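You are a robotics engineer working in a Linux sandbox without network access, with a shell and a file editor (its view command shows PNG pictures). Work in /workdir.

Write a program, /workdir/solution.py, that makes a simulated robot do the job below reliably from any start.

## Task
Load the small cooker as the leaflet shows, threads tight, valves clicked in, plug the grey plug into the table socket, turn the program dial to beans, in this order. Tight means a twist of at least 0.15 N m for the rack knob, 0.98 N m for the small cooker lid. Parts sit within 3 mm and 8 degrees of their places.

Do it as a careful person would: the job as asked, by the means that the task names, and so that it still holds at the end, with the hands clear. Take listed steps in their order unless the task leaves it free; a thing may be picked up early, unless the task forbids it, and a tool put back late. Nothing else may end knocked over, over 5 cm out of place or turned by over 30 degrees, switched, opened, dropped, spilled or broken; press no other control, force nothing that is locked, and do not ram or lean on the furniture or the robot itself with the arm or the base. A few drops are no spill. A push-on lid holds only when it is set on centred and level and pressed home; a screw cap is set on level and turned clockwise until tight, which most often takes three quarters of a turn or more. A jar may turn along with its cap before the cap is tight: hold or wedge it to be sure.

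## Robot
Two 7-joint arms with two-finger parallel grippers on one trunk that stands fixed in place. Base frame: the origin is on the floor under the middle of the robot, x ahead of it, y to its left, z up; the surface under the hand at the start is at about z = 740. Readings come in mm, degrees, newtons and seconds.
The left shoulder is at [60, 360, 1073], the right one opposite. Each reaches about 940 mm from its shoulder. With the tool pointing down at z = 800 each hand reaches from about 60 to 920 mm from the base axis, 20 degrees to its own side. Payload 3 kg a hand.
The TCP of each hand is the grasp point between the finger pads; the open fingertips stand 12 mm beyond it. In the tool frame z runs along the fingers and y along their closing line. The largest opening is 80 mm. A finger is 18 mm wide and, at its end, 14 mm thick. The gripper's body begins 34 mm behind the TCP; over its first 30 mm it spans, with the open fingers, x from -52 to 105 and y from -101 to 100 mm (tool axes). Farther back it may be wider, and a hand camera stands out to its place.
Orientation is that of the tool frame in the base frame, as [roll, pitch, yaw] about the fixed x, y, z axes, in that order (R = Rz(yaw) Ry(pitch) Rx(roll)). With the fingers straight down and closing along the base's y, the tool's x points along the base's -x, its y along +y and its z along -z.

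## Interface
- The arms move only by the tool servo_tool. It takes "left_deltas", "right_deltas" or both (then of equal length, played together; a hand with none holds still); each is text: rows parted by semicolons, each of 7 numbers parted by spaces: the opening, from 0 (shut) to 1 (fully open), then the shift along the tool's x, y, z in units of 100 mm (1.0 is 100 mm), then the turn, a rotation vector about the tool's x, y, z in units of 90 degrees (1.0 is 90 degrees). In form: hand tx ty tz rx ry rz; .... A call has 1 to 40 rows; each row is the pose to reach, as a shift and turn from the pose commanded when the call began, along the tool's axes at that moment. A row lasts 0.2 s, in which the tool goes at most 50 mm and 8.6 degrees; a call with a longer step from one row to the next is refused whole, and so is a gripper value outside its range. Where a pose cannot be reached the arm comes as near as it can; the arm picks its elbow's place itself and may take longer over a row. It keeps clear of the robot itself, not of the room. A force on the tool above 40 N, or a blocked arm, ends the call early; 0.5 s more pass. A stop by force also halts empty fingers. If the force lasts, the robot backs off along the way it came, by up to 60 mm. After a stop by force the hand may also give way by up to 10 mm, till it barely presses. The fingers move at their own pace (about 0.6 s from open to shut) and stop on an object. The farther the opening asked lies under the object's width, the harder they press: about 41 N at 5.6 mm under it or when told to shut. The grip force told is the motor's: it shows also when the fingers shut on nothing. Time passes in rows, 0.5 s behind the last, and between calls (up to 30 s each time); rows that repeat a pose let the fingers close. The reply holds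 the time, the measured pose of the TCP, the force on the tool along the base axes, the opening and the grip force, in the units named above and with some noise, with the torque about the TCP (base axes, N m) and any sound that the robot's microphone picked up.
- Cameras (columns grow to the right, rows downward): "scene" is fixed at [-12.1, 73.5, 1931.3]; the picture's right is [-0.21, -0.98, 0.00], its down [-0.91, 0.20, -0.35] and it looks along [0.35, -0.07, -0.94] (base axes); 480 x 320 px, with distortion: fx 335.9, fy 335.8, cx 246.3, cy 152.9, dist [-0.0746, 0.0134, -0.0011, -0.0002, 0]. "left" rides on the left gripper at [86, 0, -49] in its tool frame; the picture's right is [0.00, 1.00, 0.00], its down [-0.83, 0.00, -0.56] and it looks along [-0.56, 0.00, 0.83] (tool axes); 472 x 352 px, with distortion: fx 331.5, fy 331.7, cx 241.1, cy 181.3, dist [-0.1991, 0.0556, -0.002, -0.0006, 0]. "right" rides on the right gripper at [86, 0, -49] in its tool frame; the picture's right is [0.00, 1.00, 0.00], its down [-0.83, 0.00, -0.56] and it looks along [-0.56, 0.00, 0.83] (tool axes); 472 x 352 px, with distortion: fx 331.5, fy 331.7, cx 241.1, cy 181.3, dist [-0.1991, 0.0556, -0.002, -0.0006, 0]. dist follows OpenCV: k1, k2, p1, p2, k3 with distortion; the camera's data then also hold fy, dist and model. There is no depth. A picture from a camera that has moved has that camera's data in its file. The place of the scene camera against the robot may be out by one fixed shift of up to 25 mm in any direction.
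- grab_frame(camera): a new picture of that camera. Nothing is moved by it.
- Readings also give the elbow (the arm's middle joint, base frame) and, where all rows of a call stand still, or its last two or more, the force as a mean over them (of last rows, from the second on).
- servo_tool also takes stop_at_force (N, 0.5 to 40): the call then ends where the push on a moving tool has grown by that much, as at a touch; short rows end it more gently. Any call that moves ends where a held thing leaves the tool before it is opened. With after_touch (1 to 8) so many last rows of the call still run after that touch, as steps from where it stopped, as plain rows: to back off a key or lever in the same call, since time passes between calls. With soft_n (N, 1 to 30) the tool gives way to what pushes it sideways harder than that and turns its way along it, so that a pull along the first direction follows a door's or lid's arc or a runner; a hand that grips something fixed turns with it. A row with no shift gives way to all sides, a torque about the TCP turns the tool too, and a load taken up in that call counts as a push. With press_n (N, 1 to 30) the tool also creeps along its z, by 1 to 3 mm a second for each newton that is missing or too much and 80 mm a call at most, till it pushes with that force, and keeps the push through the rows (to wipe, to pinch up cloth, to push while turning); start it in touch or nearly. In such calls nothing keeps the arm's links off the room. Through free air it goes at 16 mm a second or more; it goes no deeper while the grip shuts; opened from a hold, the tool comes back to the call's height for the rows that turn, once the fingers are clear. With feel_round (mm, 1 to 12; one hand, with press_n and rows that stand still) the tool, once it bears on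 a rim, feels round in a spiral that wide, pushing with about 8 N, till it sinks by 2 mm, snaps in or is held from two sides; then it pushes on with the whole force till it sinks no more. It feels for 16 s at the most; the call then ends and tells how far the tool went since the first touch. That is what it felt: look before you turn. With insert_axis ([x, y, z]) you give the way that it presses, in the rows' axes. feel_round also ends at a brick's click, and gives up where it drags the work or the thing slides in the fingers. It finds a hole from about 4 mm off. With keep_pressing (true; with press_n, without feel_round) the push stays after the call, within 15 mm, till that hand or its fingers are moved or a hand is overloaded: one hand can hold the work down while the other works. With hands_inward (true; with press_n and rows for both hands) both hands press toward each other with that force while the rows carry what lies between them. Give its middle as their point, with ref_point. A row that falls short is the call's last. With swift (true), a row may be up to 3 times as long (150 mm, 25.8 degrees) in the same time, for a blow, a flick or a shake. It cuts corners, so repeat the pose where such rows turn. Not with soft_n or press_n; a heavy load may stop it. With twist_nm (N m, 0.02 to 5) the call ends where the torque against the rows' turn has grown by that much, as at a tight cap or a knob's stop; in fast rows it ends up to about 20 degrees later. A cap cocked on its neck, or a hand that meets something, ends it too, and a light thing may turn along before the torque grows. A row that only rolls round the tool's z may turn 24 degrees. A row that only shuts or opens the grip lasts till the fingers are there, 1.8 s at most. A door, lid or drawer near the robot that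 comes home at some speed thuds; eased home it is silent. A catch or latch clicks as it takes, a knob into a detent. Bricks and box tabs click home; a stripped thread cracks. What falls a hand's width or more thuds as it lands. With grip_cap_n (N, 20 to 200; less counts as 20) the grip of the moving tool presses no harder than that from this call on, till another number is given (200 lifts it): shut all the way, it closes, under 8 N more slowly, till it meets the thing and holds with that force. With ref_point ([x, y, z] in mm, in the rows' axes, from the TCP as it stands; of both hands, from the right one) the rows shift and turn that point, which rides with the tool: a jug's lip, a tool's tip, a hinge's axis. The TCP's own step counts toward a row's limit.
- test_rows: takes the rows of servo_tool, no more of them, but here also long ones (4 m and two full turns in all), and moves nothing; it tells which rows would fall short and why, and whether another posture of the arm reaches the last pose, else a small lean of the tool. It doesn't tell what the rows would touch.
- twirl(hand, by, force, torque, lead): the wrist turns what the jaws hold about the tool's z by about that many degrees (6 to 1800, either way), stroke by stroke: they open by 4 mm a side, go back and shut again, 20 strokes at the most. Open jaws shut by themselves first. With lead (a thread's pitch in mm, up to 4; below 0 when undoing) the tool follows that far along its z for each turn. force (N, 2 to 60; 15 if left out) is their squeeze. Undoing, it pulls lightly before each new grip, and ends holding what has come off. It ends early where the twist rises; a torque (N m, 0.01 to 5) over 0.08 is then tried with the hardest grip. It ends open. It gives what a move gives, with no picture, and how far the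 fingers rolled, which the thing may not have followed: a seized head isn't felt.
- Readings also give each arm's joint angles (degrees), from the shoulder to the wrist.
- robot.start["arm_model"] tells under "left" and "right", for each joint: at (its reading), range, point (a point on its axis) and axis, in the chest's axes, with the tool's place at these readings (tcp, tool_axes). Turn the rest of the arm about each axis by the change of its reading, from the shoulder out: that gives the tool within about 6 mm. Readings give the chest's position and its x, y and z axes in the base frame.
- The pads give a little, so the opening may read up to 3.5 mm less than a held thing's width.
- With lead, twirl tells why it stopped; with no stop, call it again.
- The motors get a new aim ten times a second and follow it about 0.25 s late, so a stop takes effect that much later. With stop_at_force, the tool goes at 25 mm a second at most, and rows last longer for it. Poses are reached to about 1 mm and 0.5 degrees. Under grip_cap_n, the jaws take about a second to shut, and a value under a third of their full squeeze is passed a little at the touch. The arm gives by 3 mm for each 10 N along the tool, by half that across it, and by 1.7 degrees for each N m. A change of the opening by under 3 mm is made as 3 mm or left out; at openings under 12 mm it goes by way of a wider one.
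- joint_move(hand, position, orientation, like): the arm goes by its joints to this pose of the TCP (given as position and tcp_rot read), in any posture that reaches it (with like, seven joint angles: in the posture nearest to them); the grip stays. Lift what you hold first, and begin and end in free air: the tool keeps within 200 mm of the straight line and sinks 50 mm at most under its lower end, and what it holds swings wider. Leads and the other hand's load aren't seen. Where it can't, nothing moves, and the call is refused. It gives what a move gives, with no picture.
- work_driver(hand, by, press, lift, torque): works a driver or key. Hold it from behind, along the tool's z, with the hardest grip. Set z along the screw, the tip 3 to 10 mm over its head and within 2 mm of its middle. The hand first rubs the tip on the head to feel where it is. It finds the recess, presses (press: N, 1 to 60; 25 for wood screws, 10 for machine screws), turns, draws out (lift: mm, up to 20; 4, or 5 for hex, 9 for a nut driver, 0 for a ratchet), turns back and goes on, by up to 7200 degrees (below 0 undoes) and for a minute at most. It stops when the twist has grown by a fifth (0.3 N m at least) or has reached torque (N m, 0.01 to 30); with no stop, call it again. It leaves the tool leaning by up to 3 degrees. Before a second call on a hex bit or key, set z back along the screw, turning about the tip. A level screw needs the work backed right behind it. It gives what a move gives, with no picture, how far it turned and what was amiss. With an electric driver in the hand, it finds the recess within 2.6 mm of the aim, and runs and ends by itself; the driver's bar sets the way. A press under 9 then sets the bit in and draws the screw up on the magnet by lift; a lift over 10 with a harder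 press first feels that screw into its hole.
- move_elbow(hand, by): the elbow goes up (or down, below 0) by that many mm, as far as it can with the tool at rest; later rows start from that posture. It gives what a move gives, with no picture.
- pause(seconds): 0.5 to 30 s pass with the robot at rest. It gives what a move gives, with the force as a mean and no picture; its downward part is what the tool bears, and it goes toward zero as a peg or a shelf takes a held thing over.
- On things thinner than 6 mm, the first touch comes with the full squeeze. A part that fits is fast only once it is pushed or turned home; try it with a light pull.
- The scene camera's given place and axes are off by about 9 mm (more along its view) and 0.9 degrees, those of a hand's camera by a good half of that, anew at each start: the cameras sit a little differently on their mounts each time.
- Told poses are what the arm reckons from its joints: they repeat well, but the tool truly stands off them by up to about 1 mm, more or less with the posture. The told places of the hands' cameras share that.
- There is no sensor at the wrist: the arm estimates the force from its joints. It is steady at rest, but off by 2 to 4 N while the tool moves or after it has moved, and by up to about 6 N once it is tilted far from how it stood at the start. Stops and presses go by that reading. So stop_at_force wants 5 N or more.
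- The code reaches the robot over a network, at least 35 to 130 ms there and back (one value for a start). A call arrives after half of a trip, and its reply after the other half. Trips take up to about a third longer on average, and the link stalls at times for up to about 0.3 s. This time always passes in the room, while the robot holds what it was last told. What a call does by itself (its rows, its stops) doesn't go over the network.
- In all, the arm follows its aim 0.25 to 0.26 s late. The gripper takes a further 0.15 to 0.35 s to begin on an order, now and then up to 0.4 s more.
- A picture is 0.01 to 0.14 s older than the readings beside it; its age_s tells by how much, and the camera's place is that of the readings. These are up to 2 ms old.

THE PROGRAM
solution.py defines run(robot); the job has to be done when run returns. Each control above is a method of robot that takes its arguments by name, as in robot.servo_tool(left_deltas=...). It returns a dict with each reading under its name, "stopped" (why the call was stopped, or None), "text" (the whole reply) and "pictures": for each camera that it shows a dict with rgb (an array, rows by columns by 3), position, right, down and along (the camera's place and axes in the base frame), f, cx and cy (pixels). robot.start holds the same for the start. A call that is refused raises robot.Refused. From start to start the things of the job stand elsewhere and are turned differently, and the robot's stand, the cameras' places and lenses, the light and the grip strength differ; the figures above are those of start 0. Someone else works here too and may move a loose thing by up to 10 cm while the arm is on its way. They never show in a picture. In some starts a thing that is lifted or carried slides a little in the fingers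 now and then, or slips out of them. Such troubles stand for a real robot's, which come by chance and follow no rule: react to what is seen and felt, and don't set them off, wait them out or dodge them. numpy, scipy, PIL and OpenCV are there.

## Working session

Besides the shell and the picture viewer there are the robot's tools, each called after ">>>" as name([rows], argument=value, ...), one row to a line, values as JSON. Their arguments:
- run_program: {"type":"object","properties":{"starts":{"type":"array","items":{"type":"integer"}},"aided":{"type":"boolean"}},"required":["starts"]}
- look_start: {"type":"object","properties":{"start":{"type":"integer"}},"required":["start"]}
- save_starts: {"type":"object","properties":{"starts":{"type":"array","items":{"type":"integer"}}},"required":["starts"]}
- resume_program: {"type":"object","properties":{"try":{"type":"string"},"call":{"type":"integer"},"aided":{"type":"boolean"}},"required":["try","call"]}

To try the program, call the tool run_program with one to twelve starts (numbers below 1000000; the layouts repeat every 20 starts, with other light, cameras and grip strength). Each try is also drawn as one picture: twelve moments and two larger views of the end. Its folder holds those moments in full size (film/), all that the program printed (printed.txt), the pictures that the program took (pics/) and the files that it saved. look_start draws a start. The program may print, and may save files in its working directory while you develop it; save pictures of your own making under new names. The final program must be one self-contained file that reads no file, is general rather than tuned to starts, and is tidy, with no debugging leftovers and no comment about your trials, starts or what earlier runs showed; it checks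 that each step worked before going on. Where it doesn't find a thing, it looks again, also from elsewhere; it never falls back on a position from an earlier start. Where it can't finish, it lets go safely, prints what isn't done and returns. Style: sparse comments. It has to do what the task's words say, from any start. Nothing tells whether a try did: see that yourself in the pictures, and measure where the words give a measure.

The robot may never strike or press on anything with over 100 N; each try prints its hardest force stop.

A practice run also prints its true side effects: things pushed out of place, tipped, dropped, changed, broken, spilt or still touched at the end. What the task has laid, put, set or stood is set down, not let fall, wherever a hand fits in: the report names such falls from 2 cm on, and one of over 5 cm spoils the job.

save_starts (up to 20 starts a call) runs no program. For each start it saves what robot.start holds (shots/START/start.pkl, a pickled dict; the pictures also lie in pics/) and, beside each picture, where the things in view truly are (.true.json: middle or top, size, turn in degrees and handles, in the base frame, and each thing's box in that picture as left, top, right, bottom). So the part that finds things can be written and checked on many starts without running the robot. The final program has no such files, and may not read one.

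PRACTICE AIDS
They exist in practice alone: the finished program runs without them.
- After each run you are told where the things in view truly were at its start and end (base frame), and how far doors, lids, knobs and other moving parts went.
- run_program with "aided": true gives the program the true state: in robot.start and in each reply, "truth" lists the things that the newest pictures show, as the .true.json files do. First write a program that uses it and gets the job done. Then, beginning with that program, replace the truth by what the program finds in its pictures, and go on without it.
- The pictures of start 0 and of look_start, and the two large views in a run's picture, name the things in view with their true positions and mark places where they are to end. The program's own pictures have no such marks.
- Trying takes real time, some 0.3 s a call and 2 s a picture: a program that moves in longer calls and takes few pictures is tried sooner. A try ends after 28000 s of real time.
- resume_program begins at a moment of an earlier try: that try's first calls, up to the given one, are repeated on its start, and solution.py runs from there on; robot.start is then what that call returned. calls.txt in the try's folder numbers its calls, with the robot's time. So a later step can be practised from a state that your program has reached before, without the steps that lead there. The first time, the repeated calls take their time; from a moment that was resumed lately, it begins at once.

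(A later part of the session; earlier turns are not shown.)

```bash
cd /workdir && wc -l src/* dev/*.py
```

```text
   243 src/a_geometry.py
   231 src/b_arm.py
   141 src/c_models.py
   193 src/c_picture.py
   161 src/c_sight.py
   150 src/d_plan.py
   285 src/e_job.py
    15 dev/crop.py
    12 dev/e1.py
    34 dev/e2.py
    27 dev/e3.py
    18 dev/e4.py
    25 dev/e5.py
    22 dev/e6.py
    33 dev/e7.py
    28 dev/e8.py
    67 dev/fit0.py
    41 dev/hooks.py
    36 dev/kin.py
    49 dev/kin2.py
    52 dev/lib0.py
    60 dev/lib1.py
    16 dev/mont.py
    16 dev/offline.py
    13 dev/t1.py
    10 dev/t10.py
    11 dev/t11.py
    15 dev/t12.py
    10 dev/t13.py
    31 dev/t2.py
    15 dev/t3.py
    26 dev/t4.py
    17 dev/t5.py
    30 dev/t6.py
    14 dev/t7.py
     9 dev/t8.py
    14 dev/t9.py
    12 dev/v1.py
    37 dev/v2.py
    24 dev/v3.py
    15 dev/v4.py
    11 dev/v5.py
    21 dev/v6.py
    12 dev/v7.py
    16 dev/v8.py
    33 dev/vis0.py
    68 dev/vlib.py
    96 dev/x1.py
    39 dev/x2.py
  2554 total
```

```bash
cd /workdir && cat src/a_geometry.py
```

```text
"""Loads the small cooker as its leaflet shows, plugs it in and sets its dial to beans.

Lengths are in mm and angles in degrees. A pose is a 4 x 4 matrix in the base frame. A part's own frame has
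its origin in the middle of its foot and z pointing up when the part stands as it does in the cooker.
"""
import itertools

import cv2
import numpy as np
from scipy.spatial import ConvexHull
from scipy.spatial.transform import Rotation

TABLE = 740.0


class Failed(Exception):
    """A step did not work."""


def vec(*values):
    return np.array(values, float)


def norm(v):
    return np.linalg.norm(v, axis=-1)


def unit(v):
    return v / (norm(v)[..., None] + 1e-12)


def wrap(angle):
    return (angle + 180) % 360 - 180


def bearing(v):
    return np.degrees(np.arctan2(v[..., 1], v[..., 0]))


def shift(x=0.0, y=0.0, z=0.0):
    T = np.eye(4)
    T[:3, 3] = x, y, z
    return T


def turn(x=0.0, y=0.0, z=0.0):
    T = np.eye(4)
    T[:3, :3] = Rotation.from_rotvec([x, y, z], degrees=True).as_matrix()
    return T


def inverse(T):
    return np.linalg.inv(T)


def place_of(T):
    return T[:3, 3].copy()


def rotvec_of(T):
    return Rotation.from_matrix(T[:3, :3]).as_rotvec(degrees=True)


def lean_of(T):
    return np.degrees(np.arccos(np.clip(T[2, 2], -1, 1)))


def carry(T, points):
    return points @ T[:3, :3].T + T[:3, 3]


def put_at(T, place):
    return shift(*(place - place_of(T))) @ T


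def pointing(yaw=0.0, pitch=0.0):
    """Fingers down and the camera on the -x side, the fingers then swung towards +x by pitch, all turned by yaw."""
    return turn(z=yaw) @ turn(y=180 - pitch)


def between(A, B, step, angle, spin=0):
    """Poses after A up to B in even steps; spin adds whole turns about the upright."""
    rotation = Rotation.from_matrix(B[:3, :3] @ A[:3, :3].T)
    q = rotation.as_quat()
    yaw = wrap(2 * np.degrees(np.arctan2(q[2], q[3])))
    swing = rotvec_of(turn(z=-yaw) @ B @ inverse(A))
    yaw += 360 * spin
    way = place_of(B) - place_of(A)
    count = int(max(1, np.ceil(norm(way) / step), np.ceil(np.hypot(yaw, norm(swing)) / angle)))
    return [put_at(turn(z=yaw * f) @ turn(*swing * f) @ A, place_of(A) + way * f)
            for f in np.arange(1, count + 1) / count]


def crossing(start, way, half):
    """The fractions of way, between 0 and 1, at which a stretch enters and leaves the span from -half to half."""
    way = np.where(np.abs(way) < 1e-9, 1e-9, way)
    a, b = (-half - start) / way, (half - start) / way
    return np.maximum(np.minimum(a, b), 0), np.minimum(np.maximum(a, b), 1)


class Box:
    def __init__(self, x, y, z, frame=np.eye(4)):
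        low, high = np.array([x, y, z], float).T
        self.frame, self.half = frame @ shift(*(low + high) / 2), (high - low) / 2
        self.radius = norm(self.half)

    def distance(self, local):
        d = np.abs(local) - self.half
        return norm(np.maximum(d, 0)) + np.minimum(d.max(-1), 0)

    def skin(self, pitch):
        axes = [np.linspace(-h, h, int(np.ceil(2 * h / pitch)) + 1) for h in self.half]
        grid = np.stack(np.meshgrid(*axes), -1).reshape(-1, 3)
        return carry(self.frame, grid[self.distance(grid) > -1e-6])

    def hides(self, start, way):
        """Whether the stretches from start along way, in the solid's own frame, pass through it."""
        first, last = crossing(start, way, np.maximum(self.half - 2.5, .1))
        return first.max(-1) < last.min(-1)


class Tube:
    def __init__(self, outer, z, inner=None, frame=np.eye(4)):
        self.frame, self.outer, self.inner = frame @ shift(z=sum(z) / 2), outer, inner
        self.half = (z[1] - z[0]) / 2
        self.radius = np.hypot(outer, self.half)

    def distance(self, local):
        r = np.hypot(local[..., 0], local[..., 1])
        across = r - self.outer if self.inner is None else np.maximum(r - self.outer, self.inner - r)
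        along = np.abs(local[..., 2]) - self.half
        return np.hypot(np.maximum(across, 0), np.maximum(along, 0)) + np.minimum(np.maximum(across, along), 0)

    def skin(self, pitch):
        a = np.linspace(0, 2 * np.pi, max(8, int(2 * np.pi * self.outer / pitch)), endpoint=False)
        heights = np.linspace(-self.half, self.half, int(np.ceil(2 * self.half / pitch)) + 1)
        return carry(self.frame, np.vstack([np.c_[self.outer * np.cos(a), self.outer * np.sin(a), 0 * a + z]
                                            for z in heights]))

    def hides(self, start, way):
        first, last = crossing(start[:, 2], way[:, 2], self.half - 1.5)
        start, way = start[:, :2], way[:, :2]
        closest = np.clip(-(start * way).sum(1) / ((way * way).sum(1) + 1e-9), first, last)
        least, *ends = (norm(start + way * t[:, None]) for t in (closest, first, last))
        return (first < last) & (least < self.outer - 2.5) & (np.maximum(*ends) > (self.inner or -3) + 2.5)


def both(half):
    return -half, half


# Places on the cooker (panel towards -x), on the lid (handle along x) and on the socket (face towards -x).
RIM = 185.0
CUP_HOLDER = turn(z=-62) @ shift(133.9, -.2, 134) @ turn(z=90)
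SPOON_HOLDER = turn(z=118) @ shift(134.2, .3, 129.6)
DIAL = shift(-118.5, 0, 87)
FLOAT_SEAT = shift(-40.8, 55.5, 56.5)
STEAM_PIN = shift(35.3, 57, 59.8)
LID_HANDLE = shift(0, -11.8, 81.5)
LEAFLET = shift(-99, 0, 160) @ turn(y=36)

SHAPES = {
    'cooker': [Tube(115, (0, RIM), 93), Tube(100, (0, 60)), Box((-121, -100), both(54), (40, 162)),
               Box((110, 139), both(29), (166, 183), turn(z=65)), Box((110, 139), both(29), (166, 183), turn(z=-115)),
               Box((-25, 6), both(29), (-45, 0), SPOON_HOLDER), Box(both(24), (-16, 25), (-28, 0), CUP_HOLDER)],
    'dial': [Tube(19, (0, 23), None, turn(y=-90))],
    'leaflet': [Box((-97, 100), both(230), (145, 159)), Box((-88, 100), both(223), (0, 145)),
                Box((100, 200), both(900), (0, 900)),
                Box((0, 90), both(213), (0, 332), LEAFLET)],
    'socket': [Box((0, 10), both(43), (4, 89)), Box((10, 54), both(46), (0, 93))],
    'block': [Box(both(18), both(18), (0, 16))],
    'pot': [Tube(93, (0, 140), 90), Tube(100, (137, 140), 90)],
    'rack': [Tube(71, (0, 17)), Tube(6, (0, 100)), Tube(3, (100, 112))],
    'bean pan': [Tube(82, (0, 42), 79), Tube(82, (0, 26)), Tube(13, (0, 42))],
    'rice pan': [Tube(82, (0, 42), 79), Tube(82, (0, 26)), Tube(13, (0, 42))],
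    'knob': [Tube(15, (0, 22))],
    'lid': [Tube(115, (0, 28)), Tube(103, (0, 40)), Tube(88, (0, 47)), Box(both(72), both(11), (-40, 11), LID_HANDLE),
            Tube(11, (-12, 0), None, FLOAT_SEAT), Tube(4, (-15, 0), None, STEAM_PIN)],
    'steam valve': [Tube(13.5, (0, 24))],
    'float valve': [Tube(3.5, (0, 10)), Tube(7, (10, 24))],
    'drip cup': [Box(both(20), both(12), (0, 42))],
    'spoon': [Box(both(2), both(25), (0, 66)), Box(both(7), both(9), (66, 170))],
    'plug': [Box((-27, 0), both(13.5), (0, 24)), Box((0, 21), both(7), (2, 19)), Box((-42, -27), both(6), (6, 18))],
}

HAND = np.vstack([solid.skin(pitch) for solid, pitch in [
    (Box(both(18), both(93), (-40, -34)), 12), (Box(both(22), both(101), (-70, -43)), 14),
    (Box(both(31), both(101), (-100, -80)), 20), (Box(both(30), both(90), (-145, -107)), 22),
    (Box((72, 104), both(14), (-84, -49)), 14), (Box((30, 88), both(15), (-100, -72)), 20),
    (Box((-52, -27), both(15), (-82, -47)), 13), (Tube(46, (-280, -107)), 25)]])
FINGER = np.vstack([Box(both(9), (0, 14), (-8, 12)).skin(7), Box(both(10), (3, 20), (-18, -12)).skin(9),
                    Box(both(11), (5, 26), (-34, -22)).skin(11)])


def hand_points(gap):
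    finger = FINGER + vec(0, gap / 2, 0)
    return np.vstack([HAND, finger, finger * vec(1, -1, 1)])


def part_points(name):
    return np.vstack([solid.skin(max(6, solid.radius / 6)) for solid in SHAPES[name]])


def hidden(solids, points, eye):
    result, sight = np.zeros(len(points), bool), eye - points
    rays = unit(sight)
    for T, solid in solids:
        frame = T @ solid.frame
        towards = eye - frame[:3, 3]
        if len(points) and towards @ towards - (rays @ towards).max() ** 2 < solid.radius ** 2:
            result |= solid.hides((points - frame[:3, 3]) @ frame[:3, :3], sight @ frame[:3, :3])
    return result


class World(dict):
    """The poses of the things found so far, by name."""

    def room(self, points, skip=(), floor=0.0, far=60.0):
        """The least distance, up to far, from each set of points to the things and to the table less floor."""
        least = np.minimum(points[..., 2].min(-1) - TABLE + floor, far)
        low, high = points.min(-2), points.max(-2)
        for name, T in self.items():
            for solid in SHAPES[name] if name not in skip else ():
                frame = T @ solid.frame
                middle = frame[:3, 3]
                near = norm(np.clip(middle, low, high) - middle) - solid.radius < least
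                if near.any():
                    local = (points[near] - middle) @ frame[:3, :3]
                    least[near] = np.minimum(least[near], solid.distance(local).min(-1))
        return least

    def without(self, *names):
        return World({name: T for name, T in self.items() if name not in names})

    def hides(self, points, eye):
        """Which of the points cannot be seen from eye for the things in the way."""
        return hidden([(T, solid) for name, T in self.items() for solid in SHAPES[name]], points, eye)

    def room_at(self, poses, points, skip=(), floor=0.0):
        poses = np.array(poses)
        chunks = np.array_split(poses, len(poses) // 200 + 1)
        return np.concatenate([self.room(points @ c[:, :3, :3].transpose(0, 2, 1) + c[:, None, :3, 3], skip, floor)
                               for c in chunks])
```

```bash
cd /workdir && cat src/b_arm.py
```

```text
class Chain:
    """The kinematics of one arm, for many postures at once."""

    def __init__(self, model, chest, chest_axes):
        axes = np.array(chest_axes, float).T
        self.zero = np.array(model['at'], float)
        self.low, self.high = np.array(model['range'], float).T
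        self.points = np.array(model['point']) @ axes.T + chest
        self.axes = unit(np.array(model['axis']) @ axes.T)
        self.cross = np.array([np.cross(np.eye(3), a) for a in self.axes])
        self.tcp = axes @ model['tcp'] + chest
        self.tool = Rotation.from_matrix(axes @ np.array(model['tool_axes']).T).as_matrix()

    def forward(self, q):
        angles = np.radians(q - self.zero)[..., None, None]
        R, t = np.tile(np.eye(3), (len(q), 1, 1)), np.zeros((len(q), 3))
        points, axes = [], []
        for i, K in enumerate(self.cross):
            points.append(R @ self.points[i] + t)
            axes.append(R @ self.axes[i])
            R = R @ (np.eye(3) + np.sin(angles[:, i]) * K + (1 - np.cos(angles[:, i])) * (K @ K))
            t = points[-1] - R @ self.points[i]
        return R @ self.tcp + t, R @ self.tool, np.stack(points, 1), np.stack(axes, 1)

    def solve(self, goals, q, rounds):
        for _ in range(rounds):
            place, R, points, axes = self.forward(q)
            off = Rotation.from_matrix(goals[..., :3, :3] @ R.transpose(0, 2, 1)).as_rotvec()
            error = np.hstack([goals[..., :3, 3] - place, 300 * off])
            miss = norm(error)
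            if miss.max() < 1:
                break
            J = np.concatenate([np.cross(axes, place[:, None] - points), 300 * axes], 2).transpose(0, 2, 1)
            error *= np.minimum(1, 150 / (miss + 1e-9))[:, None]
            free = np.ones_like(q)
            for _ in range(2):
                Jf = J * free[:, None]
                pull = np.linalg.solve(Jf @ Jf.transpose(0, 2, 1) + 300 * np.eye(6), error[..., None])
                step = np.degrees((Jf * pull).sum(1))
                free *= ~((q <= self.low) & (step < 0) | (q >= self.high) & (step > 0))
            q = np.clip(q + step, self.low, self.high)
        return q, miss

    def seeds(self, goals):
        """A few postures to start from for each goal, elbow up."""
        heading = bearing(goals[:, :3, 3] - self.points[0]) * np.sign(self.axes[0, 2])
        middle = (self.low[6] + self.high[6]) / 2
        kinds = [(0, 0, 0, 110, 0, 70, middle + roll) for roll in (-110, 0, 110)]
        kinds += [(-35 * side, 25, 30 * side, 110, -70 * side * flip, 90, middle + roll)
                  for side in (-1, 1) for flip in (-1, 1) for roll in (-80, 80)]
        kinds += [(55 * side, -20, -75 * side, 150, -50 * side, 50, middle + roll) for side in (-1, 1) for roll in (-80, 80)]
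        q = np.tile(np.array(kinds, float), (len(goals), 1, 1))
        q[..., 0] += heading[:, None]
        return q

    def strain(self, q, world):
        """How awkward the postures are: near a joint's end, stretched out, or with a link near a thing."""
        margin = np.minimum(q - self.low, self.high - q)
        _, _, points, axes = self.forward(q)
        elbow, wrist = points[:, 3], points[:, 5]
        links = [wrist + axes[:, 5] * s for s in (-60, 0, 60)] + [wrist + (elbow - wrist) * f for f in (.3, .6, 1)]
        room = world.room(np.stack(links, 1), far=130) - 70
        return ((20 / (margin + .5)) ** 2).clip(0, 200).sum(1) + (np.maximum(0, 50 - q[:, 3]) / 8) ** 2 \
            + (np.maximum(0, 40 - room) / 10) ** 3 + np.maximum(0, 1200 - elbow[:, 2]) / 100

    def track(self, q, paths, world):
        """The worst strain met when each posture follows its own row of poses."""
        worst = np.zeros(len(q))
        for i in range(paths.shape[-3]):
            q, miss = self.solve(paths[..., i, :, :], q, 7)
            worst = np.maximum(worst, self.strain(q, world) + 1000 * (miss > 3))
        return worst

    def best_postures(self, paths, world):
        """For each row of poses, the best posture to begin it in and the strain of following it."""
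        seeds = self.seeds(paths[:, 0])
        paths = np.repeat(paths, seeds.shape[1], 0)
        q, miss = self.solve(paths[:, 0], seeds.reshape(-1, 7), 22)
        strain, found = np.full(len(q), 1e4), miss < 3
        if found.any():
            strain[found] = self.track(q[found], paths[found], world)
        strain = strain.reshape(seeds.shape[:2])
        return q.reshape(seeds.shape)[np.arange(len(seeds)), strain.argmin(1)], strain.min(1)


def stations(poses, step=130, angle=30):
    return [poses[0]] + [T for A, B in zip(poses, poses[1:]) for T in between(A, B, step, angle)]


def padded(paths):
    longest = max(map(len, paths))
    return np.array([path + path[-1:] * (longest - len(path)) for path in paths])


class Link:
    """The robot and its latest readings."""

    def __init__(self, robot):
        self.robot, self.readings = robot, dict(robot.start)

    def call(self, control, **arguments):
        try:
            reply = getattr(self.robot, control)(**arguments)
        except self.robot.Refused as refusal:
            raise Failed('%s was refused: %s' % (control, refusal))
        self.readings.update(reply)
        return reply


class Arm:
    def __init__(self, link, side, world):
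        self.link, self.side, self.world = link, side, world
        start = link.readings
        self.chain = Chain(start['arm_model'][side], vec(*start['chest position']), start['chest axes'])
        self.opening = self.gap
        self.load, self.in_hand = None, None

    def reading(self, name):
        return np.array(self.link.readings['%s_%s' % (self.side, name)], float)

    @property
    def pose(self):
        T = shift(*self.reading('position'))
        T[:3, :3] = Rotation.from_euler('xyz', self.reading('tcp_rot'), degrees=True).as_matrix()
        return T

    @property
    def gap(self):
        return float(self.reading('finger_gap'))

    @property
    def load_pose(self):
        return self.pose @ self.in_hand

    def rows(self, poses):
        back = inverse(self.pose)
        rows = [[self.opening / 80, *place_of(back @ T) / 100, *rotvec_of(back @ T) / 90] for T in poses]
        return {self.side + '_deltas': ';'.join(' '.join('%.5f' % v for v in row) for row in rows)}

    def play(self, poses, **options):
        for i in range(0, len(poses), 40):
            reply = self.link.call('servo_tool', **self.rows(poses[i:i + 40]), **options)
            if reply['stopped']:
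                break
        return reply

    def line(self, goal, step=30, angle=7, **options):
        return self.play(between(self.pose, goal, step, angle) + [goal], **options)

    def off(self, goal):
        return norm(place_of(goal) - place_of(self.pose)) + 2 * norm(rotvec_of(inverse(self.pose) @ goal))

    def go(self, goal, step=30):
        reply = self.line(goal, step)
        if not reply['stopped'] and self.off(goal) > 2:
            reply = self.line(goal, step)
        if reply['stopped'] or self.off(goal) > 5:
            raise Failed('the %s hand did not get there (%s)' % (self.side, reply['stopped'] or 'out of reach'))

    def touch(self, way, force=7, step=3, **options):
        """Moves by up to way; tells whether it met something."""
        return bool(self.line(shift(*way) @ self.pose, step, stop_at_force=force, **options)['stopped'])

    def jaws(self, opening, **options):
        self.opening = float(np.clip(opening, 0, 80))
        return self.play([self.pose] * 3, **options)

    def points(self):
        points = hand_points(max(self.gap, self.opening))
        return np.vstack([points, carry(self.in_hand, part_points(self.load))]) if self.load else points

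    def routes(self, goal):
        """The ways to goal that keep clear of the things, lowest first: up, across and down."""
        start, points = self.pose, self.points()
        needed = min(25, self.world.room_at([start, goal], points).min() - 2)
        top = max(start[2, 3], goal[2, 3])
        for height, spin in itertools.product([0, *np.arange(top, max(top + 1, 1300), 40)], (0, -1, 1)):
            A, B = (shift(z=max(0, height - T[2, 3])) @ T for T in (start, goal))
            if abs(wrap(bearing(B[:3, 1]) - bearing(A[:3, 1])) + 360 * spin) < 310:
                rows = between(start, A, 45, 8) + [A] + between(A, B, 45, 8, spin) + [B] + between(B, goal, 45, 8)
                if self.world.room_at(stations([start] + rows, 23, 8), points).min() >= needed:
                    yield rows

    def travel(self, goal, then=()):
        """Goes to goal through free air, arriving in a posture from which the poses then can be followed."""
        routes = list(itertools.islice(self.routes(goal), 6))
        if not routes:
            raise Failed('no free way for the %s hand' % self.side)
        onward = stations([goal, *then])
        paths = padded([rows[1::2] + onward for rows in routes])
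        strain = self.chain.track(np.tile(self.reading('joint angles'), (len(paths), 1)), paths, self.world)
        choice = np.argmin(strain + [.1 * len(rows) for rows in routes])
        best = self.chain.best_postures(np.array([onward]), self.world)[1][0]
        if strain[choice] < (1000 if self.load else best + 12):
            reply = self.play(routes[choice] + [goal])
            if reply['stopped']:
                raise Failed('the %s hand was stopped on its way (%s)' % (self.side, reply['stopped']))
            if self.off(goal) < 10:
                return self.go(goal) if self.off(goal) > 2 else None
        self.refold(goal, onward)

    def refold(self, goal, onward):
        """Changes the posture by a joint move, high above the things."""
        A, B = (put_at(T, vec(min(T[0, 3], 520), T[1, 3], max(T[2, 3], 1190))) for T in (self.pose, goal))
        self.play(next(self.routes(A), [self.pose]))
        like = self.chain.best_postures(np.array([stations([B, goal])[:-1] + onward]), self.world)[0][0]
        self.link.call('joint_move', hand=self.side, position=place_of(B).tolist(), like=like.tolist(),
                       orientation=Rotation.from_matrix(B[:3, :3]).as_euler('xyz', degrees=True).tolist())
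        self.play(next(self.routes(goal), [self.pose]))
        self.go(goal)

    def feel(self, way, force, width):
        """Feels round for the opening ahead and presses into it; tells whether something clicked."""
        reply = self.play([self.pose] * 5, press_n=force, feel_round=width, insert_axis=self.in_tool(way))
        return clicked(reply)

    def press(self, way, force, rows=8):
        return clicked(self.play([self.pose] * rows, press_n=force, insert_axis=self.in_tool(way)))

    def in_tool(self, way):
        return (self.pose[:3, :3].T @ way).tolist()

    def short_of(self, goal, way):
        return (place_of(goal) - place_of(self.pose)) @ way


def clicked(reply):
    heard = [line for line in reply['text'].split('\n') if line.startswith('heard')]
    return any(word in line for line in heard for word in ('snap', 'click'))
```

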